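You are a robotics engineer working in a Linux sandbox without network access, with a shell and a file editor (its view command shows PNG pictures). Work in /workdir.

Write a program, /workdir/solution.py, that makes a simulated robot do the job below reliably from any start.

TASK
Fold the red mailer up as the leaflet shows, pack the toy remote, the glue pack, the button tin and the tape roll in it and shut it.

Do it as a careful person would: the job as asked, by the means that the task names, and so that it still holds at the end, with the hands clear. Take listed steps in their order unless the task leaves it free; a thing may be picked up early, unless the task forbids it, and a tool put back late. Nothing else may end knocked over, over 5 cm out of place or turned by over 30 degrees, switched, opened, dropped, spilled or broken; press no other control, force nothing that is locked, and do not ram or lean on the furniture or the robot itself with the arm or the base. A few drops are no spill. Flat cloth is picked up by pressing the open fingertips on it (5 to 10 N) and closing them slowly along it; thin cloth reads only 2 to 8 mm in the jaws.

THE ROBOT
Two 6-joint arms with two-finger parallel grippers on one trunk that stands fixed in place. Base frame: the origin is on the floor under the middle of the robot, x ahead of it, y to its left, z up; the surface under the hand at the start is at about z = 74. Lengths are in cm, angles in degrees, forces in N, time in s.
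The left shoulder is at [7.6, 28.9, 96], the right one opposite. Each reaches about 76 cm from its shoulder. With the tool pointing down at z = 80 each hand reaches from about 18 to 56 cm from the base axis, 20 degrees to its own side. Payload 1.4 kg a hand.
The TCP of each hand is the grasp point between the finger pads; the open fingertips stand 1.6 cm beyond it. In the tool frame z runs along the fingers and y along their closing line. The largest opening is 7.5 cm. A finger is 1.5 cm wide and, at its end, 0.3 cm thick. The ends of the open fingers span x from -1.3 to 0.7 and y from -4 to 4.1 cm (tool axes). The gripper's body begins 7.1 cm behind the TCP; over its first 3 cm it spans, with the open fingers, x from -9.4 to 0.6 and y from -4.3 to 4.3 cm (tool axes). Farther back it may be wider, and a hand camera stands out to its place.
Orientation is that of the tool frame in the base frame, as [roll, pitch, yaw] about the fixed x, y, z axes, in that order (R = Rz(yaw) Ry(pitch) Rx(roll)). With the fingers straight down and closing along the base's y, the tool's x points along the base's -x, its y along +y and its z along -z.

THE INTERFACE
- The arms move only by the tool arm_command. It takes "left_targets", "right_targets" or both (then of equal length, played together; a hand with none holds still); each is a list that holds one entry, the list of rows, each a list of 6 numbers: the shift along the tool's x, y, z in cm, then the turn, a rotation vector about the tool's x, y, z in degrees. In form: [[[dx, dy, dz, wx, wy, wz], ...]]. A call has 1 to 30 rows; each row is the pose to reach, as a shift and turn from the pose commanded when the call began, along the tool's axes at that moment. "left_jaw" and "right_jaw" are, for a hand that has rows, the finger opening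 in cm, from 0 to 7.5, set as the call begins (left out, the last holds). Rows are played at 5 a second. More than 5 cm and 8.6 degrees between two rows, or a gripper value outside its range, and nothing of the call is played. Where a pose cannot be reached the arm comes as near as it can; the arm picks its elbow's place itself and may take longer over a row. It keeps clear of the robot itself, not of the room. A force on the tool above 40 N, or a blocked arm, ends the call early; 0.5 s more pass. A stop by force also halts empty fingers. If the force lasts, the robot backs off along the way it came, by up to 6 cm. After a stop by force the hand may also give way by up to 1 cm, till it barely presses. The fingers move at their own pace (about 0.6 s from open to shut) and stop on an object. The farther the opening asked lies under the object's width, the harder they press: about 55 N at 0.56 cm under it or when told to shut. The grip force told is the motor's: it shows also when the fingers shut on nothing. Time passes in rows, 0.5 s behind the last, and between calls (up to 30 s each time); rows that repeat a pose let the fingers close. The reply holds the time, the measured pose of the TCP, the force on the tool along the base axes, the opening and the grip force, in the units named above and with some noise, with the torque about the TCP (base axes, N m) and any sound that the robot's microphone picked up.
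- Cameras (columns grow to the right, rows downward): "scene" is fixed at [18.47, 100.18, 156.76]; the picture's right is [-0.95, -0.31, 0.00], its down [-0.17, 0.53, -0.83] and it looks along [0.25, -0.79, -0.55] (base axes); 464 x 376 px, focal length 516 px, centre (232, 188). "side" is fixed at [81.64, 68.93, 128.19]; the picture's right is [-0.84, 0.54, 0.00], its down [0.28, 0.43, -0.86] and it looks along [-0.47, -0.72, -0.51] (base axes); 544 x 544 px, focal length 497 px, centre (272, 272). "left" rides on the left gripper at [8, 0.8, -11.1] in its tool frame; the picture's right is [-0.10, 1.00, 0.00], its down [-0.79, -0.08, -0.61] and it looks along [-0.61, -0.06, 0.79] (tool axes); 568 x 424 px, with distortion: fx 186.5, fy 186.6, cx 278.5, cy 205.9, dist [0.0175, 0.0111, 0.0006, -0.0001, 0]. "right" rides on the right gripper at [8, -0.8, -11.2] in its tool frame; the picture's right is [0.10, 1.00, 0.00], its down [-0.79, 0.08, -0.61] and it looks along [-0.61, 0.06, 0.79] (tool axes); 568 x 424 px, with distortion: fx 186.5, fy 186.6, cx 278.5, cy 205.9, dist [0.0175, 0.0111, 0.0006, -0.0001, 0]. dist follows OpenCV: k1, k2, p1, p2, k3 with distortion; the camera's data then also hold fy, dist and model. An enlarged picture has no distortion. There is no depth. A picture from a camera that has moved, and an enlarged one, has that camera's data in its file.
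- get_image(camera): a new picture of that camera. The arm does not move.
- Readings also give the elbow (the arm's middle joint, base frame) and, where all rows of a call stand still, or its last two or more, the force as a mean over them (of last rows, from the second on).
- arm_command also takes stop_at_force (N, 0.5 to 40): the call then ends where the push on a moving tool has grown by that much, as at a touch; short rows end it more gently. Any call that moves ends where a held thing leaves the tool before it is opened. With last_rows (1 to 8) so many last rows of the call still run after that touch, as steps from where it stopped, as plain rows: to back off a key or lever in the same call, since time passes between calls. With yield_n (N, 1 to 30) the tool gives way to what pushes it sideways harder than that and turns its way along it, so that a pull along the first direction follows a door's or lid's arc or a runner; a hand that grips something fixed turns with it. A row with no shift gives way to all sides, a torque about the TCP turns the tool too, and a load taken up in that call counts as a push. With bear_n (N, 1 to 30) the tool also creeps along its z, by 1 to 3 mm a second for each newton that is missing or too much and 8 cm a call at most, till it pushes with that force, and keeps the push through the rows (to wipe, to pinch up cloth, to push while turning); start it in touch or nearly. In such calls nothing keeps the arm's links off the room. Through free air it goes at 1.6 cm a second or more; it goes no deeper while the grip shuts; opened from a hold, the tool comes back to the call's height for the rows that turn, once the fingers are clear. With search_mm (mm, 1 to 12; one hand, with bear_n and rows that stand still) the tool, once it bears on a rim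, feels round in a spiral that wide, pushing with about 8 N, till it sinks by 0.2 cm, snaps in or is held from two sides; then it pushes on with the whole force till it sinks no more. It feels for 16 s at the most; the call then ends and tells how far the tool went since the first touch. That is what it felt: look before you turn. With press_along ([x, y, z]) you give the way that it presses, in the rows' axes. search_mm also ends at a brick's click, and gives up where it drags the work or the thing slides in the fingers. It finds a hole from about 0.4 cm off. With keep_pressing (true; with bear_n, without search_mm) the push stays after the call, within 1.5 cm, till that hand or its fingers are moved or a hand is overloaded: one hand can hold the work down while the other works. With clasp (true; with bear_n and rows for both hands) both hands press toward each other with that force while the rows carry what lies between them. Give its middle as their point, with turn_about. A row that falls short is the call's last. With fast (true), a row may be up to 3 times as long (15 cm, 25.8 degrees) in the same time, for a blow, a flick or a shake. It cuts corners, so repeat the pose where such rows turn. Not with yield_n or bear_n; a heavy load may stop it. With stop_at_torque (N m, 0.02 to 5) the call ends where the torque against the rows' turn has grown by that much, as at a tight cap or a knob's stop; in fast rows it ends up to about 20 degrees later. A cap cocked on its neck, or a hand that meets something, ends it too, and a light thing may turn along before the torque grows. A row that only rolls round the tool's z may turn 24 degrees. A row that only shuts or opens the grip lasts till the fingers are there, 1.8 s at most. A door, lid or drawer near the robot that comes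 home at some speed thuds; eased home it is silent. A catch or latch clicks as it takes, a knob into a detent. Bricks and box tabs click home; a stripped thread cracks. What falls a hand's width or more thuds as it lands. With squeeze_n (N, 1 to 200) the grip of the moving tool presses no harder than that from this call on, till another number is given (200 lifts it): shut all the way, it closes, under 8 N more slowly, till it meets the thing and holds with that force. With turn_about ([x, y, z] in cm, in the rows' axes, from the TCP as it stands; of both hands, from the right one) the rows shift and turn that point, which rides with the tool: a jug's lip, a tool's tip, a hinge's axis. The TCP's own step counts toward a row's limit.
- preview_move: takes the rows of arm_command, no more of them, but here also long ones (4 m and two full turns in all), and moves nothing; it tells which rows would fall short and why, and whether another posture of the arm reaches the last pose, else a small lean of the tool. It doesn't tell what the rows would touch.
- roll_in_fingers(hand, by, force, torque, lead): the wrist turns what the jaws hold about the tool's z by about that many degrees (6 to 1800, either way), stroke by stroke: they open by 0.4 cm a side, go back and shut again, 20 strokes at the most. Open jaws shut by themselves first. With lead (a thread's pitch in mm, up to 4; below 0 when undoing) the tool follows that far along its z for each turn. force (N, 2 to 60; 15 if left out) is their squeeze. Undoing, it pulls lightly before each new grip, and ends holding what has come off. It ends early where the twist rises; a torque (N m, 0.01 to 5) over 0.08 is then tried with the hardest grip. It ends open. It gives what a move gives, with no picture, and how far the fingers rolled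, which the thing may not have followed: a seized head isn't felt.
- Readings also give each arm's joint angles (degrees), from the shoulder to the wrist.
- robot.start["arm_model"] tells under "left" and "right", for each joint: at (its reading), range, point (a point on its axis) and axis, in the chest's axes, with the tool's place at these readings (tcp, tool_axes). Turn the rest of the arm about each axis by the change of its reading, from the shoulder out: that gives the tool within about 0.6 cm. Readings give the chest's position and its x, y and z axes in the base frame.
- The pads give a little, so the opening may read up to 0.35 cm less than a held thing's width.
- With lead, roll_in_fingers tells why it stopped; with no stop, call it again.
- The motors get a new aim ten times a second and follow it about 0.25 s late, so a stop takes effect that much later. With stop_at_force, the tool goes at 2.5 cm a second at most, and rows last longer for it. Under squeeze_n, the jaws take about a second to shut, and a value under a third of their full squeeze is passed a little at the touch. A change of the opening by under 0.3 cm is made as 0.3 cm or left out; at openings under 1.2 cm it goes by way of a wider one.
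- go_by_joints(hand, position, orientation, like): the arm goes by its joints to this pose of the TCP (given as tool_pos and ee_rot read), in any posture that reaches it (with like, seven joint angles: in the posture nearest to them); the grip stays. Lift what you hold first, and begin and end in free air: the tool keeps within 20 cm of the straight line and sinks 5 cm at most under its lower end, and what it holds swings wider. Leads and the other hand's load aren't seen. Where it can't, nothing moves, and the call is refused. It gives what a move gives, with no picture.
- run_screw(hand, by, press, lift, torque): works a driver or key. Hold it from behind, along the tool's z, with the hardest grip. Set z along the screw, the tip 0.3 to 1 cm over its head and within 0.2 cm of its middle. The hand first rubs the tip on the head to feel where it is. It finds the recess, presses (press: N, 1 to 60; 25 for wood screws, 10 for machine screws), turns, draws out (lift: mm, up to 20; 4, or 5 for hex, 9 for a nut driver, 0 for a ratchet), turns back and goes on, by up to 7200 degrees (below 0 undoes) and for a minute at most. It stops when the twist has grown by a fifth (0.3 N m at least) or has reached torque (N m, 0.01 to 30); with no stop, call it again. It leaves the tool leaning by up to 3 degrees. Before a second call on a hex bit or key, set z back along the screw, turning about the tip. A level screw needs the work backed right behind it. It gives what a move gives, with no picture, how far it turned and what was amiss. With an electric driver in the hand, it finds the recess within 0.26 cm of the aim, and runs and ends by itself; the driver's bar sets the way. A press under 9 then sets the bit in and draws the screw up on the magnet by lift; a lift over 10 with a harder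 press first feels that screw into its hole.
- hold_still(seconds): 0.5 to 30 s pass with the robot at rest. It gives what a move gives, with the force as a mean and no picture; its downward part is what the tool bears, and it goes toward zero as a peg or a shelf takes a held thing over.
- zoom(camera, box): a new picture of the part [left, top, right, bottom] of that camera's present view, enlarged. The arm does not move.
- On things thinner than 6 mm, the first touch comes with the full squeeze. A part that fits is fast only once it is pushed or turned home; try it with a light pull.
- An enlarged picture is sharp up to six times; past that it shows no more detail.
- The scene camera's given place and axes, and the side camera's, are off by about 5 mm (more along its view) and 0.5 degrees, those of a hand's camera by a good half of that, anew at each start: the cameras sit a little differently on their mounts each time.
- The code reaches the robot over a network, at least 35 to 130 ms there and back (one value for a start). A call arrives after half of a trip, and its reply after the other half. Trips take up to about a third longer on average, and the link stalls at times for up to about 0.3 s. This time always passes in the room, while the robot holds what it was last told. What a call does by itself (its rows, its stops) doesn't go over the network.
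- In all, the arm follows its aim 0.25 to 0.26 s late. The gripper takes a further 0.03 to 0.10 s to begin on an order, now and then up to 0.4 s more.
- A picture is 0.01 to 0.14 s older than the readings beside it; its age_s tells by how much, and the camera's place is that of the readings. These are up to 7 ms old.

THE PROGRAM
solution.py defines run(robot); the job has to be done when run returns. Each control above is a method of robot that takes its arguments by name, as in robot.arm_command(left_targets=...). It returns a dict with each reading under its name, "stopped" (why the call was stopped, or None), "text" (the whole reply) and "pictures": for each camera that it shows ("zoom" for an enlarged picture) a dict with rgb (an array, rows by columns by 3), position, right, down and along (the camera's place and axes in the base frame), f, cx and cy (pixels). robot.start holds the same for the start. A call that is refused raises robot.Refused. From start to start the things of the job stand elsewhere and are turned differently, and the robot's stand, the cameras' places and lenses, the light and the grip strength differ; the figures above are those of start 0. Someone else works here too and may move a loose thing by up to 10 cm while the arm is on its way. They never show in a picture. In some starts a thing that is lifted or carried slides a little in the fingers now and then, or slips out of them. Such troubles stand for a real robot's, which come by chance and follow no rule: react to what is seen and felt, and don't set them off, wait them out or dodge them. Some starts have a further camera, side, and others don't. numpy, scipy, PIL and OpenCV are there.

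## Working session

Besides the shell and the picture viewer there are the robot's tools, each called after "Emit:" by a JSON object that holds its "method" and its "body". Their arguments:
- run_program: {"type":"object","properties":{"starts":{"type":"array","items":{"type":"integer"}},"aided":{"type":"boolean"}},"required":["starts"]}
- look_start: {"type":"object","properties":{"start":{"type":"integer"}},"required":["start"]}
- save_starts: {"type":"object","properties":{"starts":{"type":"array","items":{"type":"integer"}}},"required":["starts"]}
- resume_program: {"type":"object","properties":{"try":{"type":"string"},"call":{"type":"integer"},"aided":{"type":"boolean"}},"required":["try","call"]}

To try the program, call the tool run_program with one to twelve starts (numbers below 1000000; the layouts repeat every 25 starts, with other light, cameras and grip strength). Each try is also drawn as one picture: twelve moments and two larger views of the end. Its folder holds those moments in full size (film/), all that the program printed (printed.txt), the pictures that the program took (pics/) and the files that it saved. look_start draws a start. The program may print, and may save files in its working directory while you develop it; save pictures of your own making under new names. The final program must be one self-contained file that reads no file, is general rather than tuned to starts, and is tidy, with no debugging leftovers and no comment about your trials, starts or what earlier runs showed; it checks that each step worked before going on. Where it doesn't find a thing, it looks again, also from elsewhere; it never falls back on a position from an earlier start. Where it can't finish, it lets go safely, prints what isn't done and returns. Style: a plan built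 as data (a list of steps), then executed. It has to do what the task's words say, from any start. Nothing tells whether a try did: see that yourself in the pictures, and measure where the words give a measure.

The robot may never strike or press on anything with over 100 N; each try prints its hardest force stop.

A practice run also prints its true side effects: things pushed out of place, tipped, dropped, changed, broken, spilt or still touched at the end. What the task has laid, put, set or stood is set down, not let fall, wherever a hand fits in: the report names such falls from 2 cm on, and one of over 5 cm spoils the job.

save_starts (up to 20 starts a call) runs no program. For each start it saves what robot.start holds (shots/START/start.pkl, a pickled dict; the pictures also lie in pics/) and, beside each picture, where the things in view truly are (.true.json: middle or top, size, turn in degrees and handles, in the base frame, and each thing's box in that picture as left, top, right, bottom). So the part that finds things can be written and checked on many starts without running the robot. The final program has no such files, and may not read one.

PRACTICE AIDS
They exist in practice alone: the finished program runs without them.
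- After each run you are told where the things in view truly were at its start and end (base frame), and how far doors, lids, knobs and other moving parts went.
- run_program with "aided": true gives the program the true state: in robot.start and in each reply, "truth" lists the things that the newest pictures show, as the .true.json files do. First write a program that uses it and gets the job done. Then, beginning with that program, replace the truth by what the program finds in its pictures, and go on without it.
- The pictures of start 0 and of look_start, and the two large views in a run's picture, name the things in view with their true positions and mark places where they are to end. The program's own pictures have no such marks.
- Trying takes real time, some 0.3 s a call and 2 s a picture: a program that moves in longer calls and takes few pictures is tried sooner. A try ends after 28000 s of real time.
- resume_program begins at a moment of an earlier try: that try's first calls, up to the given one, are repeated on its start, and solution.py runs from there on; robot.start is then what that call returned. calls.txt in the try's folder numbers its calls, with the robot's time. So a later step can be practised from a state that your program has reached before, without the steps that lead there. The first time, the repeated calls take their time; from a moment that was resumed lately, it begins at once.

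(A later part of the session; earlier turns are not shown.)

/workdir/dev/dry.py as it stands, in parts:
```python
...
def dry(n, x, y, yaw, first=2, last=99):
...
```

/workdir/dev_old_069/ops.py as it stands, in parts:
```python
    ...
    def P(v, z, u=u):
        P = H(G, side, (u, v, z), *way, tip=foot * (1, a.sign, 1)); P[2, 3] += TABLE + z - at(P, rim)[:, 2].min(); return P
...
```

Emit:
{"method": "run_program", "body": {"starts": [9,0,3], "aided": true}}

```text
start 9: the program ran to its end; ended at 276 s after 233 calls; force stops 0; side effects: mailer front is still touched; picture: runs/070_start9/film.png
truly, at the start (base frame, cm): red mailer middle [42.2, 4.6, 74.1], turned -92.0 degrees; toy remote middle [46.3, 36.3, 75.7], turned -5.0 degrees; red mailer inside top [42.6, 4.6, 74.3], turned -92.0 degrees; glue pack middle [49.2, -38.2, 75.8], turned -130.0 degrees; button tin middle [39.8, -32.4, 75.8], turned -122.0 degrees; tape roll middle [33.4, 37.8, 75.7], turned 83.0 degrees; red mailer right front ear middle [33.6, -8.0, 74.1], turned to -0.0 degrees (shut 90.0, open 0.0); red mailer right wall top middle [41.7, -12.4, 74.1], turned to 0.0 degrees (shut 90.0, open 0.0); red mailer right outer wall middle [41.8, -9.2, 74.1], turned to -0.0 degrees (shut 90.0, open 0.0); red mailer right inner wall middle [41.5, -15.6, 74.1], turned to 0.0 degrees (shut 90.0, open 0.0); red mailer left front ear middle [34.5, 17.7, 74.1], turned to -0.0 degrees (shut 90.0, open 0.0); red mailer front wall middle [34.0, 4.9, 74.1], turned to -0.0 degrees (shut 90.0, open 0.0); red mailer right back ear middle [50.0, -8.6, 74.1], turned to 0.0 degrees (shut 90.0, open 0.0); red mailer left outer wall middle [42.7, 18.3, 74.1], turned to -0.0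 degrees (shut 90.0, open 0.0); red mailer left wall top middle [42.8, 21.6, 74.1], turned to 0.0 degrees (shut 90.0, open 0.0); red mailer left inner wall middle [42.9, 24.7, 74.1], turned to 0.0 degrees (shut 90.0, open 0.0)
truly, at the end (base frame, cm): red mailer middle [39.1, 1.3, 74.2], turned -90.0 degrees; toy remote middle [46.3, 36.3, 75.7], turned -5.0 degrees; red mailer inside top [39.5, 1.3, 74.3], turned -90.0 degrees; glue pack middle [49.2, -38.2, 75.8], turned -130.0 degrees; button tin middle [39.8, -32.4, 75.8], turned -122.0 degrees; tape roll middle [33.4, 37.8, 75.7], turned 83.0 degrees; red mailer left front ear middle [36.2, 12.0, 76.9], turned to 85.7 degrees (shut 90.0, open 0.0); red mailer front wall middle [33.8, 1.3, 77.0], turned to 90.9 degrees (shut 90.0, open 0.0); red mailer left outer wall middle [39.3, 15.0, 74.3], turned to 3.9 degrees (shut 90.0, open 0.0); red mailer left wall top middle [39.3, 18.3, 74.6], turned to 1.2 degrees (shut 90.0, open 0.0); red mailer left back ear middle [47.4, 11.8, 76.5], turned to 87.9 degrees (shut 90.0, open 0.0); red mailer left inner wall middle [39.3, 21.4, 74.9], turned to 1.3 degrees (shut 90.0, open 0.0); red mailer right inner wall middle [39.0, -18.8, 74.8], turned to 1.3 degrees (shut 90.0, open 0.0); red mailer back wall middle [47.5, 1.2, 74.2], turned to -0.0 degrees (shut 90.0, open 0.0); red mailer right wall top middle [39.0, -15.7, 74.3], turned to 7.1 degrees (shut 90.0, open 0.0); red mailer right front ear middle [36.1, -9.4, 76.9], turned to 85.5 degrees (shut 90.0, open 0.0)
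truly, parts that move: red mailer right front ear turns from 90 (shut) to 0 (open) degrees: -0 at the start, -8.8 to 153.1 on the way, 85.5 at the end; red mailer right wall top turns from 90 (shut) to 0 (open) degrees: 0 at the start, 0 to 20.9 on the way, 7.1 at the end; red mailer right outer wall turns from 90 (shut) to 0 (open) degrees: -0 at the start, -0 to 14.3 on the way, 0.8 at the end; red mailer right inner wall turns from 90 (shut) to 0 (open) degrees: 0 at the start, 0 to 14.5 on the way, 1.3 at the end; red mailer left front ear turns from 90 (shut) to 0 (open) degrees: -0 at the start, -7.3 to 153.1 on the way, 85.7 at the end; red mailer front wall turns from 90 (shut) to 0 (open) degrees: -0 at the start, -0 to 139.9 on the way, 90.9 at the end; red mailer right back ear turns from 90 (shut) to 0 (open) degrees: 0 at the start, 0 to 163.4 on the way, 88 at the end; red mailer left outer wall turns from 90 (shut) to 0 (open) degrees: -0 at the start, -0 to 19.5 on the way, 3.9 at the end
step 10 loosen the right side call 232 Failed('the side strip stays flat')

start 0: the program ran to its end; ended at 187 s after 151 calls; force stops 0; side effects: mailer is still touched; mailer front is still touched; picture: runs/070_start0/film.png
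truly, at the start (base frame, cm): red mailer middle [40.5, -7.3, 74.1], turned -133.0 degrees; toy remote middle [43.7, 24.8, 75.7], turned -135.0 degrees; red mailer inside top [40.8, -7.6, 74.3], turned -133.0 degrees; glue pack middle [62.0, -43.4, 75.8], turned -58.0 degrees; button tin middle [53.6, -50.5, 75.8], turned -50.0 degrees; tape roll middle [53.2, 33.6, 75.7], turned -47.0 degrees; red mailer right back ear middle [37.7, -22.3, 74.1], turned to 0.0 degrees (shut 90.0, open 0.0); red mailer right wall top middle [28.9, -19.7, 74.1], turned to 0.0 degrees (shut 90.0, open 0.0); red mailer right lid wing middle [44.5, -27.2, 74.1], turned to 0.0 degrees (shut 90.0, open 0.0); red mailer right outer wall middle [31.1, -17.3, 74.1], turned to -0.0 degrees (shut 90.0, open 0.0); red mailer right inner wall middle [26.7, -22.0, 74.1], turned to 0.0 degrees (shut 90.0, open 0.0); red mailer front wall middle [34.4, -1.6, 74.1], turned to 0.0 degrees (shut 90.0, open 0.0); red mailer left front ear middle [43.3, 7.7, 74.1], turned to -0.0 degrees (shut 90.0, open 0.0); red mailer back wall middle [46.6, -12.9, 74.1], turned to -0.0 degrees (shut 90.0, open 0.0); red mailer right front ear middle [25.7, -11.1, 74.1], turned to -0.0 degrees (shut 90.0, open 0.0); red mailer lid middle [52.5, -18.5, 74.1], turned to -0.0 degrees (shut 90.0, open 0.0)
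truly, at the end (base frame, cm): red mailer middle [38.0, -7.2, 74.1], turned -93.0 degrees; toy remote middle [42.3, 26.1, 75.7], turned -141.0 degrees; red mailer inside top [38.4, -7.2, 74.3], turned -93.0 degrees; glue pack middle [62.0, -43.4, 75.8], turned -58.0 degrees; button tin middle [53.6, -50.5, 75.8], turned -50.0 degrees; tape roll middle [52.7, 33.8, 75.7], turned -55.0 degrees; red mailer front wall middle [29.8, -6.7, 74.7], turned to 10.3 degrees (shut 90.0, open 0.0); red mailer right front ear middle [29.4, -19.2, 75.9], turned to 32.0 degrees (shut 90.0, open 0.0); red mailer back wall middle [46.3, -7.7, 74.1], turned to -0.0 degrees (shut 90.0, open 0.0); red mailer right outer wall middle [37.2, -20.9, 74.2], turned to 0.1 degrees (shut 90.0, open 0.0); red mailer left front ear middle [30.7, 6.2, 74.6], turned to 0.1 degrees (shut 90.0, open 0.0); red mailer right wall top middle [37.0, -24.1, 74.2], turned to 0.0 degrees (shut 90.0, open 0.0); red mailer left outer wall middle [38.8, 6.6, 74.2], turned to 0.0 degrees (shut 90.0, open 0.0); red mailer right inner wall middle [36.8, -27.3, 74.2], turned to 0.0 degrees (shut 90.0, open 0.0); red mailer right back ear middle [45.4, -20.5, 74.2], turned to 0.1 degrees (shut 90.0, open 0.0); red mailer left back ear middle [46.9, 5.2, 74.2], turned to 0.1 degrees (shut 90.0, open 0.0)
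truly, parts that move: red mailer right back ear turns from 90 (shut) to 0 (open) degrees: 0 at the start, 0 to 0.1 on the way, 0.1 at the end; red mailer right wall top turns from 90 (shut) to 0 (open) degrees: 0 at the start, 0 to 0 on the way, 0 at the end; red mailer right lid wing turns from 90 (shut) to 0 (open) degrees: 0 at the start, 0 to 0 on the way, 0 at the end; red mailer right outer wall turns from 90 (shut) to 0 (open) degrees: -0 at the start, -0 to 0.1 on the way, 0.1 at the end; red mailer right inner wall turns from 90 (shut) to 0 (open) degrees: 0 at the start, 0 to 0 on the way, 0 at the end; red mailer front wall turns from 90 (shut) to 0 (open) degrees: 0 at the start, 0 to 34.8 on the way, 10.3 at the end; red mailer left front ear turns from 90 (shut) to 0 (open) degrees: -0 at the start, -0 to 0.1 on the way, 0.1 at the end; red mailer back wall turns from 90 (shut) to 0 (open) degrees: -0 at the start, -0 to -0 on the way, -0 at the end
step 4 stand the front wall up call 150 Failed('the right hand missed the front wall')

start 3: the program ran to its end; ended at 259 s after 207 calls; force stops 0; side effects: mailer front is still touched; picture: runs/070_start3/film.png
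truly, at the start (base frame, cm): red mailer middle [38.8, -1.6, 74.1], turned -68.0 degrees; toy remote middle [60.8, 41.3, 75.7], turned 68.0 degrees; red mailer inside top [39.1, -1.4, 74.3], turned -68.0 degrees; glue pack middle [45.5, -34.9, 75.8], turned -104.0 degrees; button tin middle [34.5, -33.7, 75.8], turned -96.0 degrees; tape roll middle [55.5, 29.4, 75.7], turned 156.0 degrees; red mailer right front ear middle [36.1, -16.6, 74.1], turned to -0.0 degrees (shut 90.0, open 0.0); red mailer front wall middle [31.1, -4.7, 74.1], turned to -0.0 degrees (shut 90.0, open 0.0); red mailer right outer wall middle [44.0, -14.3, 74.1], turned to -0.0 degrees (shut 90.0, open 0.0); red mailer right wall top middle [45.2, -17.3, 74.1], turned to 0.0 degrees (shut 90.0, open 0.0); red mailer right inner wall middle [46.4, -20.2, 74.1], turned to 0.0 degrees (shut 90.0, open 0.0); red mailer left front ear middle [26.3, 7.2, 74.1], turned to -0.0 degrees (shut 90.0, open 0.0); red mailer right back ear middle [51.2, -10.4, 74.1], turned to 0.0 degrees (shut 90.0, open 0.0); red mailer back wall middle [46.5, 1.6, 74.1], turned to -0.0 degrees (shut 90.0, open 0.0); red mailer left outer wall middle [33.6, 11.2, 74.1], turned to -0.0 degrees (shut 90.0, open 0.0); goods board middle [39.5, -34.2, 74.4], turned -96.0 degrees
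truly, at the end (base frame, cm): red mailer middle [39.0, -0.9, 74.2], turned -81.0 degrees; toy remote middle [60.8, 41.3, 75.7], turned 68.0 degrees; red mailer inside top [39.4, -0.8, 74.3], turned -81.0 degrees; glue pack middle [45.5, -34.9, 75.8], turned -104.0 degrees; button tin middle [34.5, -33.7, 75.8], turned -96.0 degrees; tape roll middle [55.5, 29.4, 75.7], turned 156.0 degrees; red mailer front wall middle [33.8, -1.7, 77.0], turned to 91.5 degrees (shut 90.0, open 0.0); red mailer right front ear middle [36.3, -14.3, 76.9], turned to 11.7 degrees (shut 90.0, open 0.0); red mailer right outer wall middle [41.2, -14.4, 74.2], turned to 0.0 degrees (shut 90.0, open 0.0); red mailer right wall top middle [41.8, -17.6, 74.2], turned to 0.7 degrees (shut 90.0, open 0.0); red mailer left inner wall middle [35.8, 19.0, 74.8], turned to 1.3 degrees (shut 90.0, open 0.0); red mailer right inner wall middle [42.3, -20.8, 74.3], turned to 1.1 degrees (shut 90.0, open 0.0); red mailer right back ear middle [49.1, -12.3, 74.2], turned to 0.0 degrees (shut 90.0, open 0.0); red mailer back wall middle [47.2, 0.5, 74.1], turned to -0.0 degrees (shut 90.0, open 0.0); red mailer left front ear middle [34.4, 9.2, 76.8], turned to 86.7 degrees (shut 90.0, open 0.0); red mailer left wall top middle [36.3, 15.9, 74.3], turned to 8.6 degrees (shut 90.0, open 0.0)
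truly, parts that move: red mailer right front ear turns from 90 (shut) to 0 (open) degrees: -0 at the start, -0 to 64.6 on the way, 11.7 at the end; red mailer front wall turns from 90 (shut) to 0 (open) degrees: -0 at the start, -0 to 126 on the way, 91.5 at the end; red mailer right outer wall turns from 90 (shut) to 0 (open) degrees: -0 at the start, -0 to 0.1 on the way, 0 at the end; red mailer right wall top turns from 90 (shut) to 0 (open) degrees: 0 at the start, 0 to 0.8 on the way, 0.7 at the end; red mailer right inner wall turns from 90 (shut) to 0 (open) degrees: 0 at the start, 0 to 1.1 on the way, 1.1 at the end; red mailer left front ear turns from 90 (shut) to 0 (open) degrees: -0 at the start, -0.6 to 155.1 on the way, 86.7 at the end; red mailer right back ear turns from 90 (shut) to 0 (open) degrees: 0 at the start, 0 to 0 on the way, 0 at the end; red mailer back wall turns from 90 (shut) to 0 (open) degrees: -0 at the start, -0 to 0.2 on the way, -0 at the end
step 7 loosen the left side call 206 Failed('the side strip stays flat')
```

```bash
cd /workdir; ls runs | tail -4; cat runs/070_start9/log.txt | cut -c1-190 | head -130
```

```text
069_start9
070_start0
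070_start3
070_start9
== 0 find the blank and calibrate the hands on it call 0 t 0
  cal 23 misfit med 1.6 max 2.6 gauge [-0.4  0.1  0. ] 0.2 t 6.1
== 1 square the blank up call 35 t 40
  <38 locate square_up:5 t=40> (41.9 4.7 -92) ag 0.97  d(-0.0 -0.1 0) | err
  [39 square_up:16]  d(-0.0 -0.1 0) |l e[-0.0, 0.0, 0.0] w0.00 |r e[0.1, -0.0, -0.0] w0.00
  [40 square_up:17]  d(3.0 -1.8 1) |l e[-0.2, -0.0, -0.0] w0.00 |r e[-0.3, -0.1, 0.0] w0.00
  [41 square_up:19]  |l e[-0.0, -0.3, -0.2] w0.00 |r e[0.1, -0.3, -0.2] w0.00
  <44 locate square_up:5 t=50> (40.1 1.7 -90) ag 0.98  d(-0.0 -0.1 -0) | err
== 2 lift the right front ear call 45 t 52
  [46 lift_ear:13]  |r e[-0.0, -0.3, -0.1] w4.54
  [48 pin_floor:2<lift_ear:14]  d(-0.0 -0.1 -0) |l e[0.1, -0.3, -0.1] w0.00
  [50 pin_floor:3<lift_ear:14]  d(-0.0 -0.1 -0) |l e[0.2, 0.1, 0.4] w0.00
  <53 locate lift_ear:16 t=58> (40.0 1.7 -90) ag 0.80  d(-0.0 -0.0 -0) | err RFE+3
  [55 lift_ear:20]  d(-0.0 -0.0 -0) |r e[-0.0, -0.2, -0.1] w4.54
  [57 lift_ear:21]  d(-0.0 -0.0 -0) |r e[-0.2, 0.1, 0.2] w4.61 |l e[0.3, 0.0, 0.3] w0.00
  [59 lift_ear:23] RFE=26 d(-0.0 -0.0 -0) |r e[-0.0, 0.1, -0.1] w4.57
  [61 lift_ear:24] RFE=7 d(-0.0 -0.0 -0) |r e[0.0, -0.1, -0.1] w4.54 |l e[0.2, 0.1, 0.3] w0.00
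  <64 locate lift_ear:16 t=68> (40.0 1.7 -90) ag 0.81 RFE=7 d(-0.0 -0.0 -0) | err RFE+3
== 3 lift the front wall call 65 t 70
  [67 lift_front:15] RFE=7 d(-0.0 -0.0 -0) |r e[0.1, 0.1, -0.0] w2.66
  [69 lift_front:16] RFE=7 d(-0.0 -0.0 -0) |r e[1.0, 0.2, 0.1] w2.66
  [71 lift_front:17] RFE=24 d(-0.0 -0.0 -0) |r e[0.8, 0.0, -0.4] w2.66
  [73 lift_front:18] RFE=50 d(-0.0 -0.0 -0) |r e[-0.0, 0.0, 0.3] w0.22
  [75 lift_front:19] front=35 RFE=65 d(-0.0 -0.0 -0) |r e[-0.1, 0.2, 0.3] w0.22
  [77 lift_front:20] front=15 RFE=35 d(-0.0 -0.0 -0) |r e[0.2, 0.1, 0.2] w0.22
  [78 lift_front:21]  |r e[0.0, 0.1, -0.1] w2.59
  <81 locate lift_front:23 t=88> (40.0 1.7 -90) ag 0.79 front=15 RFE=32 d(0.0 -0.0 -0) | err RFE+11
== 4 stand the front wall up call 82 t 89
  [84 scoop_front:13<stand_front:3] front=15 RFE=32 d(0.0 -0.0 -0) |r e[0.1, -0.1, -0.2] w4.00
  [86 scoop_front:17<stand_front:3] front=15 RFE=32 d(0.0 -0.0 -0) |r e[0.1, -0.1, -0.1] w4.00
  [88 scoop_front:18<stand_front:3] front=61 RFE=32 d(0.0 -0.0 -0) |r e[0.1, -0.1, -0.1] w4.03 |l e[0.3, -0.2, 0.2] w0.00
  [90 scoop_front:22<stand_front:3] front=29 RFE=32 d(0.0 -0.0 -0) |r e[0.1, -0.1, 0.0] w4.00 |l e[0.2, 0.2, 0.3] w0.00
  <93 locate scoop_front:25<stand_front:3 t=102> (40.0 1.7 -90) ag 0.76 front=29 RFE=32 d(-0.0 -0.0 -0) | err RFE+10
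  [95 scoop_front:17<stand_front:3] front=24 RFE=32 d(-0.0 -0.0 -0) |r e[0.2, -0.5, -0.3] w2.81
  [97 scoop_front:18<stand_front:3] front=60 RFE=32 d(-0.0 -0.0 -0) |r e[-0.2, -0.1, -0.1] w2.84 |l e[0.2, -0.3, 0.2] w0.00
  [99 scoop_front:27<stand_front:3] front=60 RFE=32 d(-0.0 -0.0 1) |r e[-0.3, -0.1, 0.0] w0.25
  [101 scoop_front:28<stand_front:3] front=59 RFE=32 d(0.1 -0.1 1) |l e[0.0, -0.1, -0.0] w0.00 |r e[-0.4, -0.1, 0.1] w0.25
  [103 stand_front:7] front=139 LFE=-5 RFE=-4 d(0.1 -0.0 1) |r e[-0.1, 0.1, 0.1] w0.25
  [106 stand_front:9] front=87 RFE=2 d(0.2 -0.5 -0) |r e[-0.3, -0.5, 0.1] w0.25
  [108 stand_front:10] front=83 RFE=2 d(0.2 -0.5 -0) |r e[0.0, -0.3, -0.1] w2.45
  <111 locate stand_front:12 t=132> (39.6 1.6 -91) ag 0.93 front=83 RFE=2 d(0.1 -0.1 0) | err front-2
  [113 stand_front:14] front=83 RFE=2 d(0.1 -0.1 0) |r e[-0.0, 0.0, 0.0] w2.45
  [115 stand_front:15] front=84 RFE=2 d(0.0 0.2 0) |r e[-0.0, 0.0, 0.0] w0.25
  [117 stand_front:16] front=87 RFE=2 d(0.0 0.2 -1) |r e[0.0, 0.2, 0.0] w0.25
== 5 fold the left front ear in call 118 t 138
  [120 hold_wall:8<fold_front_ear:8] front=88 RFE=2 d(0.0 0.2 -1) |r e[0.1, 0.2, -0.0] w0.25
  <123 locate fold_front_ear:9 t=138> (39.8 1.5 -91) ag 0.94 front=88 RFE=2 d(0.0 -0.0 -0) | err RFE+2
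  [124 fold_front_ear:11]  |l e[-0.0, -0.1, -0.0] w4.54
  [126 fold_front_ear:12] front=88 RFE=2 d(0.0 -0.0 -0) |l e[-0.0, -0.2, -0.1] w4.54
  [128 fold_front_ear:13] front=88 LFE=10 RFE=2 d(0.0 -0.0 -0) |l e[-0.0, -0.0, -0.1] w0.22
  [131 fold_front_ear:14] front=88 LFE=153 RFE=2 d(0.0 -0.1 1) |l e[0.3, 0.2, -0.0] w0.22
  [133 fold_front_ear:15] front=88 LFE=89 RFE=2 d(0.0 -0.1 1) |l e[-0.0, 0.1, -0.1] w0.22
  [134 fold_front_ear:16]  |l e[-0.0, -0.2, -0.1] w3.49
  <137 locate fold_front_ear:18 t=160> (39.7 1.6 -91) ag 0.94 front=88 LFE=86 RFE=2 d(0.1 -0.0 -0) | err
== 6 fold the left back ear in call 138 t 162
  [140 hold_wall:8<fold_back_ear:9] front=89 LFE=86 RFE=2 d(0.1 -0.0 -0) |r e[0.1, 0.1, -0.0] w0.25
  [142 fold_back_ear:10] front=79 LFE=86 RFE=2 d(0.4 0.1 -0) up2.3/5 |l e[-0.1, -0.1, -0.3] w0.00 |r e[0.2, -0.1, -0.2] w0.25
  [144 fold_back_ear:12] front=80 LFE=86 LBE=3 RFE=2 d(0.6 0.2 -0) up2.1/5 |l e[-0.3, 0.1, 0.1] w0.00
  [146 fold_back_ear:13] front=93 LFE=86 LBE=18 RFE=2 d(0.5 -0.0 -1) |r e[0.3, -0.1, 0.0] w0.25
  [148 fold_back_ear:14] front=93 LFE=86 LBE=164 RFE=2 d(0.5 -0.0 -1) |l e[0.6, -0.0, -0.5] w0.00
  [150 fold_back_ear:15] front=93 LFE=86 LBE=88 RFE=2 d(0.5 -0.0 -1) |l e[0.8, -0.0, 0.3] w0.00
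  [151 fold_back_ear:16]  |l e[0.1, 0.1, 0.1] w0.00
  <154 locate fold_back_ear:18 t=180> (39.7 1.2 -92) ag 0.92 front=93 LFE=86 LBE=88 RFE=2 d(0.1 -0.0 0) | err LFE-15
== 7 loosen the left side call 155 t 182
  [157 hold_wall:8<loosen_strip:7] front=89 LFE=86 LBE=88 RFE=2 d(0.1 -0.0 0) |r e[-0.1, -0.1, -0.0] w0.25
  [159 loosen_strip:8] front=78 LFE=86 LBE=88 RFE=2 d(0.4 0.1 -1) up3.1/7 |l e[-0.1, -0.2, -0.2] w0.00 |r e[0.2, -0.0, -0.2] w0.25
  [161 loosen_strip:9] front=78 LFE=86 LBE=88 RFE=2 d(0.4 0.1 -1) up3.0/7 |l e[-0.0, -0.1, -0.1] w0.00
  [163 loosen_strip:10] front=90 LFE=86 LBE=88 LO=8 LT=4 LI=4 RFE=2 d(0.4 0.1 -1) |r e[0.3, 0.2, 0.0] w0.25
  [165 loosen_strip:11] front=90 LFE=86 LBE=88 LO=20 LT=14 LI=13 RFE=2 d(0.4 0.1 -1) |l e[-0.5, -0.0, 0.2] w0.00
  [166 loosen_strip:12]  |l e[-0.0, -0.0, 0.1] w0.00
  [167 loosen_strip:13]  |l e[-0.1, 0.2, 0.0] w0.00
  <170 locate loosen_strip:16 t=198> (39.8 0.8 -93) ag 0.89 front=91 LFE=86 LBE=88 LO=20 RFE=2 d(-0.0 -0.0 -0) | err LBE+2 LFE-19 LI+8 LO-13 LT-11 RFE+2
== 8 fold the right front ear in call 171 t 200
  [173 hold_wall:4<fold_front_ear:8] front=91 LFE=86 LBE=88 LO=6 RFE=2 d(-0.0 -0.0 -0) |l e[0.0, -0.2, -0.1] w2.99
  [175 hold_wall:5<fold_front_ear:8] front=91 LFE=86 LBE=88 LO=6 RFE=2 d(-0.0 -0.0 -0) |l e[-0.0, -0.2, -0.3] w2.99
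  [177 hold_wall:6<fold_front_ear:8] front=91 LFE=86 LBE=88 LO=6 RFE=2 d(-0.0 -0.1 1) |l e[-0.1, -0.0, -0.3] w0.25
  [179 release_wall:3<hold_wall:7<fold_front_ear:8] front=90 LFE=86 LBE=88 LO=6 RFE=2 d(-0.0 -0.0 -0) |r e[0.0, 0.1, 0.0] w0.25
  [180 release_wall:4<hold_wall:7<fold_front_ear:8]  |r e[0.0, -0.0, -0.2] w2.95
  [182 hold_wall:8<fold_front_ear:8] front=89 LFE=86 LBE=88 LO=6 RFE=2 d(-0.1 -0.1 -0) |l e[-0.1, -0.2, -0.3] w0.25
  <185 locate fold_front_ear:9 t=215> (39.7 0.8 -92) ag 0.95 front=89 LFE=86 LBE=88 LO=6 RFE=2 d(-0.1 -0.0 -0) | err LBE+6 LFE+59 LI+5 LT-8
  [186 fold_front_ear:11]  |r e[0.1, 0.0, -0.1] w4.46
  [188 fold_front_ear:12] front=89 LFE=86 LBE=88 LO=6 RFE=2 d(-0.1 -0.0 -0) |r e[0.0, 0.1, -0.0] w4.46
  [190 fold_front_ear:13] front=89 LFE=86 LBE=88 LO=6 RFE=13 d(-0.1 -0.0 -0) |r e[-0.1, -0.0, -0.0] w0.22
  [193 fold_front_ear:14] front=88 LFE=86 LBE=88 LO=6 RFE=153 d(0.1 -0.0 -0) |r e[-0.4, 0.1, 0.1] w0.22
  [195 fold_front_ear:15] front=88 LFE=86 LBE=88 LO=6 RFE=88 d(0.2 -0.1 -0) |r e[0.0, 0.2, 0.0] w0.22
  [196 fold_front_ear:16]  |r e[0.1, -0.1, -0.0] w3.49
  <199 locate fold_front_ear:18 t=237> (39.6 0.6 -93) ag 0.95 front=88 LFE=86 LBE=88 LO=6 RFE=86 d(0.1 -0.0 -0) | err LBE+2 LFE+58 LI+4 LT-4
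== 9 fold the right back ear in call 200 t 238
  [202 hold_wall:8<fold_back_ear:9] front=88 LFE=86 LBE=88 LO=6 RFE=86 d(0.1 -0.0 -0) |l e[-0.1, 0.0, -0.3] w0.25
  [204 fold_back_ear:10] front=79 LFE=86 LBE=88 LO=6 RFE=86 d(-0.2 -0.1 1) up2.5/6 |r e[-0.0, 0.0, -0.1] w0.00 |l e[-0.2, -0.2, -0.2] w0.25
  [206 fold_back_ear:12] front=79 LFE=86 LBE=88 LO=6 RFE=86 d(-0.3 -0.1 1) up2.5/6 |r e[0.2, 0.1, -0.1] w0.00
  [208 fold_back_ear:13] front=92 LFE=86 LBE=88 LO=4 RFE=86 RBE=13 d(-0.4 -0.5 2) |l e[-0.5, -0.5, -0.3] w0.25
  [210 fold_back_ear:14] front=92 LFE=86 LBE=88 LO=4 RFE=86 RBE=163 d(-0.4 -0.5 2) |r e[-0.4, 0.1, -0.4] w0.00
  [212 fold_back_ear:15] front=93 LFE=86 LBE=88 LO=4 RFE=86 RBE=88 d(-0.4 -0.5 2) |r e[-0.9, 0.4, 0.8] w0.00
  [213 fold_back_ear:16]  |r e[0.0, 0.2, -0.0] w0.00
  <216 locate fold_back_ear:18 t=257> (39.2 1.0 -91) ag 0.95 front=93 LFE=86 LBE=88 LO=4 RFE=86 RBE=88 d(-0.1 -0.1 0) | err LBE+6 LFE+57 LI+3 LO+2 LT-7
== 10 loosen the right side call 217 t 259
  [219 hold_wall:8<loosen_strip:7] front=89 LFE=86 LBE=88 LO=4 RFE=86 RBE=88 d(-0.1 -0.1 0) |l e[-0.1, -0.0, -0.3] w0.25
  [221 loosen_strip:8] front=77 LFE=86 LBE=88 LO=4 RFE=86 RBE=88 d(-0.3 -0.2 0) up3.4/8 |r e[0.0, -0.3, -0.0] w0.00 |l e[-0.2, -0.1, -0.1] w0.25
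  [223 loosen_strip:9] front=77 LFE=86 LBE=88 LO=4 RFE=86 RBE=88 d(-0.3 -0.2 0) up3.4/8 |r e[0.1, 0.1, 0.0] w0.00
  [225 loosen_strip:10] front=91 LFE=86 LBE=88 LO=4 RFE=86 RBE=88 RO=8 RT=4 RI=4 d(-0.3 -0.4 1) |l e[-0.4, -0.3, -0.2] w0.25
  [227 loosen_strip:11] front=91 LFE=86 LBE=88 LO=4 RFE=86 RBE=88 RO=14 RT=21 RI=14 d(-0.3 -0.4 1) |r e[0.4, -0.0, 0.1] w0.00
  [228 loosen_strip:12]  |r e[-0.0, -0.1, -0.1] w0.00
  [229 loosen_strip:13]  |r e[0.1, 0.3, 0.0] w0.00
  <232 locate loosen_strip:16 t=275> (38.8 1.4 -90) ag 0.92 front=91 LFE=86 LBE=88 LO=4 RFE=86 RBE=88 RT=7 d(0.0 -0.1 0) | err LBE-2 LFE+58 LI+5 LT-4 RFE-5 RI+6 RT-5
Traceback (most recent call last):
  File "solution.py", line 994, in loosen_strip
    need(strip_end(job, side)[2] > 1.2, 'the side strip stays flat')
    ~~~~^^^^^^^^^^^^^^^^^^^^^^^^^^^^^^^^^^^^^^^^^^^^^^^^^^^^^^^^^^^^
  File "solution.py", line 169, in need
    raise Failed(complaint)
<run_path>.Failed: the side strip stays flat
```

```bash
cd /workdir; grep -n "def " dev_old_069/ops.py | head -50; grep -n -A16 "def op_strip\|def strip" dev_old_069/ops.py | cut -c1-260 | head -70
```

```text
2:def H(G, *a, **k): return hand(G.M, *a, **k)
3:def park(G, side, z=14): return H(G, side, (24, -2, z), 0, 15, 10)
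4:def drag(G, x, y, yaw):
15:def spot(panel, point, **ang):
19:def attach(G, side, panel, point, z, x, tip=TIP, push=(0, 0, 0), moment=(0, 0, 0), **ang):
24:def seer(G, side, p, size=30, *more):
25:    def see(n): G.snap(n, (G.arms[side].sign * p[0], *p[1:]), size=size); G.where(side, tip=G.arms[side].contact); G.where(*more)
27:def need(ok, what):
29:def HOLD(G, side, z=0.3, f=0, su=0, sv=0):
31:def nip_ear(G, side, top=32, N=4.5, w=4.5, v=-7.4):
44:def WALL(G, side, w, r=3.2, f=0, m=0, up=0, su=0, sv=0):
48:def bend(w): return min(0.55 * w + 5, 1.1 * w)
49:def raise_front(G, side, top=35, g=0):
51:    def E(w=0, e=50, k=1):
61:def take_front(G, side, p=30, t=44):
63:    def S(v, z, w, fv=0, fz=0, u=5.5, x=0.6):
78:def overbend(G, side, r):
87:def front_ear(G, side, top=157, w=88):
94:def back_ear(G, side, top=163):
96:    def A(e, r=3.4):
106:def hold_front(G, side, w=85):
110:def drop_front(G, side, w=85):
112:def STRIP(G, side, u, z, t, fu=0, fz=0):
114:def prelift(G, side):
121:def BACK(G, side, w, p, f=0, m=0, su=0, out=0, h=2.7, s=2.5):
124:def back_stage(G, side, w, end, p):
128:def back_turn(G, side, w, end, p):
131:def close_side(G, side, hold, w=4.0, low=1.0):
142:def seat(G, side):
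148:def grip_pose(c, az, lean, roll=0, z=75.7):
150:def WING(G, side, e, F=0, lid=0, r=3.4, h=4.1):
154:def TUCK(G, side, e, lid=0, F=0, m=0, out=0, r=2.6, u=2.5, t=30):
157:def CORNER(G, side, lid, e, w=None, pitch=None, up=0, fz=0, back=False, rt=3.3, rl=3.3, t=26, u=0):
163:def CAGE(G, side, lid, e, p, over=1.0, fz=0, out=0, w=None, u=1.5, t=24):
168:def PRESS(G, side, lid, N=0, out=0, r=7.5, u=6):
171:def cage(G, side, l0, e0):
177:def lid_at(G, side):
179:def close_lid(G, side, l0=-10, e0=68, f=12, end=71, abort=False):
193:def body_room(T):
196:def choose_grip(G, name, c, yaw):
205:def pack(G, name):
214:    def P(v, z, u=u):
223:def fold_wing(G, side, top=172):
225:    def A(e, k=1):
233:def crease_tuck(G, side, top=122):
238:    def A(e, lid, M, L):
```

```bash
cd /workdir; cat runs/070_start0/log.txt | cut -c1-190 | head -90
```

```text
== 0 find the blank and calibrate the hands on it call 0 t 0
  cal 23 misfit med 1.7 max 2.8 gauge [-0.52  0.4   0.  ] -0.2 t 8.2
== 1 square the blank up call 35 t 42
  <38 locate square_up:5 t=42> (40.0 -7.0 -133) ag 0.90  d(-0.0 -0.1 0) | err
  [39 square_up:16]  d(-0.0 -0.1 0) |l e[-0.0, 0.0, -0.2] w0.00 |r e[0.0, 0.1, -0.1] w0.00
  [41 square_up:17]  d(0.2 -0.6 15) |l e[-0.2, 0.2, -0.0] w0.00 |r e[-0.1, -0.3, 0.2] w0.00
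  [42 square_up:19]  |l e[0.1, 0.4, 0.1] w0.00 |r e[0.1, -0.1, 0.1] w0.00
  <45 locate square_up:5 t=56> (39.6 -7.0 -118) ag 0.93  d(-0.2 -0.2 0) | err
  [46 square_up:16]  d(-0.2 -0.2 0) |l e[0.0, 0.3, -0.0] w0.00 |r e[0.1, 0.0, -0.1] w0.00
  [47 square_up:17]  d(0.0 -0.8 9) |l e[-0.2, 0.1, -0.1] w0.00 |r e[-0.1, -0.3, -0.0] w0.00
  [48 square_up:19]  |l e[0.1, 0.0, 0.1] w0.00 |r e[0.1, -0.1, -0.1] w0.00
  <51 locate square_up:5 t=66> (39.0 -7.0 -110) ag 0.90  d(-0.2 -0.2 0) | err
  [52 square_up:16]  d(-0.2 -0.2 0) |l e[0.0, 0.1, 0.0] w0.00 |r e[0.1, -0.0, 0.1] w0.00
  [53 square_up:17]  d(-0.0 -0.4 3) |l e[-0.2, 0.2, 0.1] w0.00 |r e[-0.2, -0.1, 0.1] w0.00
  [54 square_up:19]  |l e[0.2, 0.2, -0.2] w0.00 |r e[0.0, -0.1, -0.1] w0.00
  <57 locate square_up:5 t=76> (38.8 -7.0 -106) ag 0.95  d(-0.1 -0.2 -0) | err
  [58 square_up:16]  d(-0.1 -0.2 -0) |l e[0.0, 0.2, -0.0] w0.00 |r e[-0.1, -0.0, -0.1] w0.00
  [59 square_up:17]  d(-0.0 -0.3 3) |l e[-0.2, 0.1, -0.1] w0.00 |r e[-0.1, -0.2, -0.1] w0.00
  [60 square_up:19]  |l e[0.2, 0.0, 0.0] w0.00 |r e[-0.1, -0.1, -0.1] w0.00
  <63 locate square_up:5 t=87> (38.6 -7.1 -103) ag 0.95  d(-0.2 -0.1 -0) | err
  [64 square_up:16]  d(-0.2 -0.1 -0) |l e[-0.0, 0.1, -0.0] w0.00 |r e[-0.1, 0.0, -0.0] w0.00
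  [65 square_up:17]  d(-0.2 -0.6 4) |l e[-0.1, 0.2, -0.0] w0.00 |r e[-0.2, -0.0, 0.3] w0.00
  [66 square_up:19]  |l e[0.2, 0.0, -0.1] w0.00 |r e[0.1, 0.0, -0.0] w0.00
  <69 locate square_up:5 t=96> (38.1 -7.1 -99) ag 0.96  d(-0.2 -0.2 0) | err
  [70 square_up:16]  d(-0.2 -0.2 0) |l e[0.0, -0.0, -0.2] w0.00 |r e[0.0, 0.1, -0.1] w0.00
  [71 square_up:17]  d(-0.2 -0.4 3) |l e[-0.0, 0.3, 0.2] w0.00 |r e[-0.2, -0.0, 0.2] w0.00
  [72 square_up:19]  |l e[0.1, 0.0, 0.0] w0.00 |r e[0.1, 0.1, -0.0] w0.00
  <75 locate square_up:5 t=105> (37.9 -7.0 -97) ag 0.96  d(-0.2 -0.2 0) | err
  [76 square_up:16]  d(-0.2 -0.2 0) |l e[0.1, -0.0, 0.0] w0.00 |r e[-0.1, 0.1, -0.1] w0.00
  [77 square_up:17]  d(-0.1 -0.5 3) |l e[-0.1, 0.2, -0.1] w0.00 |r e[-0.2, -0.0, 0.1] w0.00
  [78 square_up:19]  |l e[-0.2, -0.1, -0.4] w0.00 |r e[0.2, 0.0, 0.0] w0.00
  <81 locate square_up:20 t=114> (37.6 -6.9 -94) ag 0.97  d(-0.1 -0.2 0) | err
== 2 lift the right front ear call 82 t 116
  [83 lift_ear:13]  |r e[-0.0, -0.2, 0.1] w4.47
  [85 pin_floor:2<lift_ear:14]  d(-0.1 -0.2 0) |l e[0.1, -0.2, -0.1] w0.00
  [87 pin_floor:3<lift_ear:14]  d(-0.1 -0.2 0) |l e[0.2, -0.0, 0.5] w0.00
  <90 locate lift_ear:16 t=122> (37.6 -7.0 -94) ag 0.79  d(-0.2 -0.1 1) | err RFE+3
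  [92 lift_ear:20]  d(-0.2 -0.1 1) |r e[-0.0, 0.1, -0.1] w4.47
  [94 lift_ear:21]  d(-0.2 -0.1 1) |r e[-0.2, 0.2, 0.0] w4.51 |l e[0.3, -0.1, 0.4] w0.00
  [96 lift_ear:23] RFE=32 d(-0.2 -0.1 1) |r e[-0.2, 0.2, 0.1] w4.49
  [98 lift_ear:24] RFE=11 d(-0.2 -0.1 1) |r e[0.1, 0.2, 0.2] w4.47 |l e[0.2, 0.0, 0.4] w0.00
  <101 locate lift_ear:16 t=132> (37.6 -7.0 -94) ag 0.81 RFE=11 d(-0.2 -0.1 0) | err RFE+2
== 3 lift the front wall call 102 t 134
  [104 lift_front:15] RFE=11 d(-0.2 -0.1 0) |r e[-0.1, -0.0, 0.2] w2.55
  [106 lift_front:16] RFE=11 d(-0.2 -0.1 0) |r e[-0.3, 0.0, 0.1] w2.55
  [108 lift_front:17] RFE=26 d(-0.2 -0.1 0) |r e[0.6, 0.1, -0.3] w2.57
  [110 lift_front:18] RFE=49 d(-0.2 -0.1 0) |r e[-0.1, 0.1, 0.2] w0.22
  [112 lift_front:19] front=35 RFE=64 d(-0.2 -0.1 0) |r e[-0.2, 0.3, 0.2] w0.22
  [114 lift_front:20] front=15 RFE=34 d(-0.2 -0.1 0) |r e[0.0, 0.1, 0.2] w0.22
  [115 lift_front:21]  |r e[0.0, 0.1, 0.1] w2.62
  <118 locate lift_front:23 t=152> (37.5 -7.0 -94) ag 0.79 front=15 RFE=32 d(-0.2 -0.1 1) | err front-2 RFE+15
== 4 stand the front wall up call 119 t 154
  IK scoop_front:13<stand_front:3 right margin -1 [ 38.   3. 176. -49.  75. -53.]
  IK scoop_front:13<stand_front:3 right margin -1 [ 38.   6. 176. -53.  75. -53.]
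  IK scoop_front:13<stand_front:3 right margin -1 [ 38.   7. 176. -54.  75. -53.]
  [121 scoop_front:13<stand_front:3] front=15 RFE=32 d(-0.2 -0.1 1) |r e[-1.8, 2.1, 1.5] w4.00
  IK scoop_front:17<stand_front:3 right margin -1 [ 38.  10. 176. -57.  75. -53.]
  IK scoop_front:17<stand_front:3 right margin -1 [ 38.  13. 176. -60.  75. -53.]
  IK scoop_front:17<stand_front:3 right margin -1 [ 38.  18. 176. -64.  75. -53.]
  IK scoop_front:17<stand_front:3 right margin -1 [ 38.  22. 176. -68.  74. -54.]
  IK scoop_front:17<stand_front:3 right margin -1 [ 38.  26. 176. -72.  74. -54.]
  [123 scoop_front:17<stand_front:3] front=11 RFE=32 d(-0.2 -0.1 1) |r e[-0.8, 0.6, 0.8] w4.00
  [125 scoop_front:18<stand_front:3] front=11 RFE=32 d(-0.2 -0.1 1) |r e[-0.9, 4.0, 3.9] w4.00 |l e[0.3, -0.2, 0.3] w0.00
  IK scoop_front:22<stand_front:3 right margin -1 [ 37.  15. 176. -61.  74. -54.]
  IK scoop_front:22<stand_front:3 right margin -1 [ 38.  13. 176. -60.  75. -53.]
  [127 scoop_front:22<stand_front:3] front=11 RFE=32 d(-0.2 -0.1 1) |r e[-2.0, 2.2, 1.3] w4.00 |l e[0.2, 0.1, 0.5] w0.00
  <130 locate scoop_front:25<stand_front:3 t=166> (37.5 -7.0 -94) ag 0.76 front=11 RFE=32 d(-0.2 -0.1 0) | err RFE-5
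  IK scoop_front:17<stand_front:3 right margin -2 [ 38.  13. 177. -60.  74. -54.]
  IK scoop_front:17<stand_front:3 right margin -1 [ 38.  17. 176. -64.  74. -54.]
  IK scoop_front:17<stand_front:3 right margin -1 [ 38.  22. 176. -68.  74. -54.]
  IK scoop_front:17<stand_front:3 right margin -1 [ 37.  26. 176. -72.  74. -54.]
  [132 scoop_front:17<stand_front:3] front=10 RFE=32 d(-0.2 -0.1 0) |r e[-1.0, 0.9, 0.8] w4.00
  [134 scoop_front:18<stand_front:3] front=10 RFE=32 d(-0.2 -0.1 0) |r e[-1.1, 4.1, 3.9] w4.00 |l e[0.2, -0.3, 0.3] w0.00
  IK scoop_front:22<stand_front:3 right margin -0 [ 37.  14. 175. -60.  73. -55.]
  IK scoop_front:22<stand_front:3 right margin -2 [ 38.  13. 177. -60.  74. -54.]
  [136 scoop_front:22<stand_front:3] front=10 RFE=32 d(-0.2 -0.1 0) |r e[-2.1, 2.5, 1.7] w4.00 |l e[0.2, -0.1, 0.4] w0.00
  <139 locate scoop_front:25<stand_front:3 t=175> (37.5 -7.0 -94) ag 0.80 front=10 RFE=32 d(-0.2 -0.1 1) | err RFE+10
  IK scoop_front:17<stand_front:3 right margin -2 [ 38.  13. 177. -60.  75. -53.]
  IK scoop_front:17<stand_front:3 right margin -1 [ 38.  17. 176. -64.  74. -54.]
  IK scoop_front:17<stand_front:3 right margin -1 [ 38.  22. 176. -68.  74. -54.]
  IK scoop_front:17<stand_front:3 right margin -1 [ 38.  26. 176. -72.  74. -54.]
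  [141 scoop_front:17<stand_front:3] front=10 RFE=32 d(-0.2 -0.1 1) |r e[-1.0, 0.9, 0.8] w4.00
  [143 scoop_front:18<stand_front:3] front=10 RFE=32 d(-0.2 -0.1 1) |r e[-1.1, 3.9, 3.9] w4.00 |l e[0.3, -0.3, 0.4] w0.00
  IK scoop_front:22<stand_front:3 right margin -0 [ 37.  14. 175. -60.  73. -54.]
  IK scoop_front:22<stand_front:3 right margin -2 [ 38.  13. 177. -60.  75. -53.]
  [145 scoop_front:22<stand_front:3] front=10 RFE=32 d(-0.2 -0.1 1) |r e[-2.2, 2.5, 1.8] w4.00 |l e[0.2, 0.1, 0.4] w0.00
  <148 locate scoop_front:25<stand_front:3 t=183> (37.5 -7.0 -94) ag 0.75 front=10 RFE=32 d(-0.2 -0.1 0) | err RFE-5
  IK scoop_front:27<stand_front:3 right margin -1 [ 37.  14. 176. -59.  73. -54.]
  [150 scoop_front:27<stand_front:3] front=10 RFE=32 d(-0.2 -0.1 0) |r e[1.2, -2.2, -1.9] w0.00
Traceback (most recent call last):
```

```bash
cd /workdir; cat > dev/grid.py <<'E'
import sys; sys.argv = sys.argv[:1] + sys.argv[1:]
__name__ = 'x'; exec(open('/workdir/dev/dry.py').read())
from multiprocessing import Pool
def one(p):
    try: r = dry(9, *p)
    except Exception as e: return p, repr(e)
    out = {}
    for (kind, step, who), (v, more) in r:
        if 16 <= step <= 19: continue
        if kind == 'IK' and v < 1.5 or kind == 'BODY' and v < 0: key = kind[0] + str(step); out[key] = min(out.get(key, 99), v)
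    return p, ' '.join('%s:%.0f' % (k, v) if k[0] == 'I' else '%s:%.1f' % (k, v) for k, v in out.items())
yaw = float(sys.argv[1])
with Pool(2) as P:
    for p, r in P.imap(one, [(x, y, yaw) for x in map(float, sys.argv[2].split(',')) for y in map(float, sys.argv[3].split(','))]): print(p, r, flush=True)
E
sed -i "s/^__name__ = 'x'; exec(open('\/workdir\/dev\/dry.py').read())/exec(open('\/workdir\/dev\/dry.py').read().split('if __name__')[0])/" dev/grid.py; time python3 dev/grid.py -90 37,39,41,43 -9,-6,-3,0,3,6,9; sed -n 112,120p dev_old_069/ops.py | cut -c1-420; sed -n 131,141p dev_old_069/ops.py | cut -c1-420
```

```text
(37.0, -9.0, -90.0) I4:-182 I5:-5
(37.0, -6.0, -90.0) I4:-2 I5:-1
(37.0, -3.0, -90.0) B4:-0.7
(37.0, 0.0, -90.0) B4:-0.6
(37.0, 3.0, -90.0) B4:-0.5
(37.0, 6.0, -90.0) B4:-0.5
(37.0, 9.0, -90.0) B4:-0.4 I8:-2 I11:-0
(39.0, -9.0, -90.0) I4:-1 I5:-3 I6:-3
(39.0, -6.0, -90.0) I5:1
(39.0, -3.0, -90.0) 
(39.0, 0.0, -90.0) 
(39.0, 3.0, -90.0) 
(39.0, 6.0, -90.0) I11:-2
(39.0, 9.0, -90.0) I8:0 I9:-3 I11:-14
(41.0, -9.0, -90.0) I5:-1 I6:-16 I11:1
(41.0, -6.0, -90.0) I6:-4
(41.0, -3.0, -90.0) 
(41.0, 0.0, -90.0) 
(41.0, 3.0, -90.0) I11:-5
(41.0, 6.0, -90.0) I9:-4 I11:-16 I22:1
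(41.0, 9.0, -90.0) I9:-16 I11:-28 I22:-9
(43.0, -9.0, -90.0) I5:1 I6:-30 I11:-12
(43.0, -6.0, -90.0) I6:-18 I11:-1
(43.0, -3.0, -90.0) I6:-7 I11:-3
(43.0, 0.0, -90.0) I11:-11
(43.0, 3.0, -90.0) I9:-7 I11:-20 I22:-3
(43.0, 6.0, -90.0) I9:-18 I11:-30 I22:-11
(43.0, 9.0, -90.0) I9:-30 I11:-42 I22:-21
def STRIP(G, side, u, z, t, fu=0, fz=0):
    G.arms[side].contact = TIP; return H(G, side, (u, -0.5, z), 0, t, np.interp(u, (14, 19), (33, 0)), push=(fu, 0, -fz))
def prelift(G, side):
    o = OTHER[side]; see = seer(G, side, (15, 0, 3), 30, o); P = lambda *x: STRIP(G, side, *x)
    G.move({side: [P(24.5, 11, 40), P(24.5, 2, 40)], o: [WALL(G, o, 86), WALL(G, o, 84, up=4)]}, {side: 0})
    G.move({side: [P(23.5, 1.2, 40), P(21.3, 1.1, 40)]}, step=0.8)
    G.move({o: [WALL(G, o, 84), WALL(G, o, 90, f=12, m=10)]}, step=1)
    G.move({side: [P(20.3, 3, 40, -0.3, -1), P(19, 4.6, 40, -0.6, -1)]}, step=0.8, hold=2); see('bent')
    G.move({side: [P(20.5, 2.5, 40), P(21.5, 1.3, 40), P(24.5, 1.8, 40), P(25, 9, 35)]}, step=1.2); see('free')
def close_side(G, side, hold, w=4.0, low=1.0):
    o = OTHER[side]; a = G.arms[side]; see = seer(G, side, (10, 0, 4), 26); P = lambda *x: STRIP(G, side, *x)
    G.move({side: [P(25, 9, 35), P(24.5, 2, 40), P(23.5, 1.1, 40), P(21.3, 1.1, 40)], o: [hold(0)]}, {side: 0}, step=2)
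    G.move({side: [P(*x) for x in [(19.5, 3.8, 40, -0.5, -1), (16.6, 6.5, 35, -1.3, -0.9), (13.6, 7.8, 22, -1.5, -0.5), (11.2, 8.4, 8, -1.5)]], o: [hold(1)]}, step=0.8, turn=5)
    G.move({side: [P(11.0, 8.4, 4, -1.5)]}, {side: w}, hold=2)
    G.move({side: [P(*x) for x in [(10.1, 7.6, 0, -1.5, 1.5), (9.75, 6.4, 0, -1.5, 3), (9.75, 4.5, 0, 0.5, 3), (9.75, 2.2, 0, 1.5, 2.5), (9.75, low, 0, 2, 1.5)]]}, step=0.7, turn=5, hold=2); see('roll')
    for f in (10, 25, 200):
        G.move({side: [P(10.45, low, 0)], o: [hold(0)]}, {side: 0}, step=0.25, hold=5, squeeze_n=f); see('pinch%d' % f)
        if a.width < 1.15: break
    G.move({side: [P(10.45, low, 0)]}, {side: 3}, hold=2, squeeze_n=200); see('loose')
    G.move({side: [P(10.45, 8, 0)]}, step=2)
real	1m9.131s
user	2m14.217s
sys	0m0.134s
```

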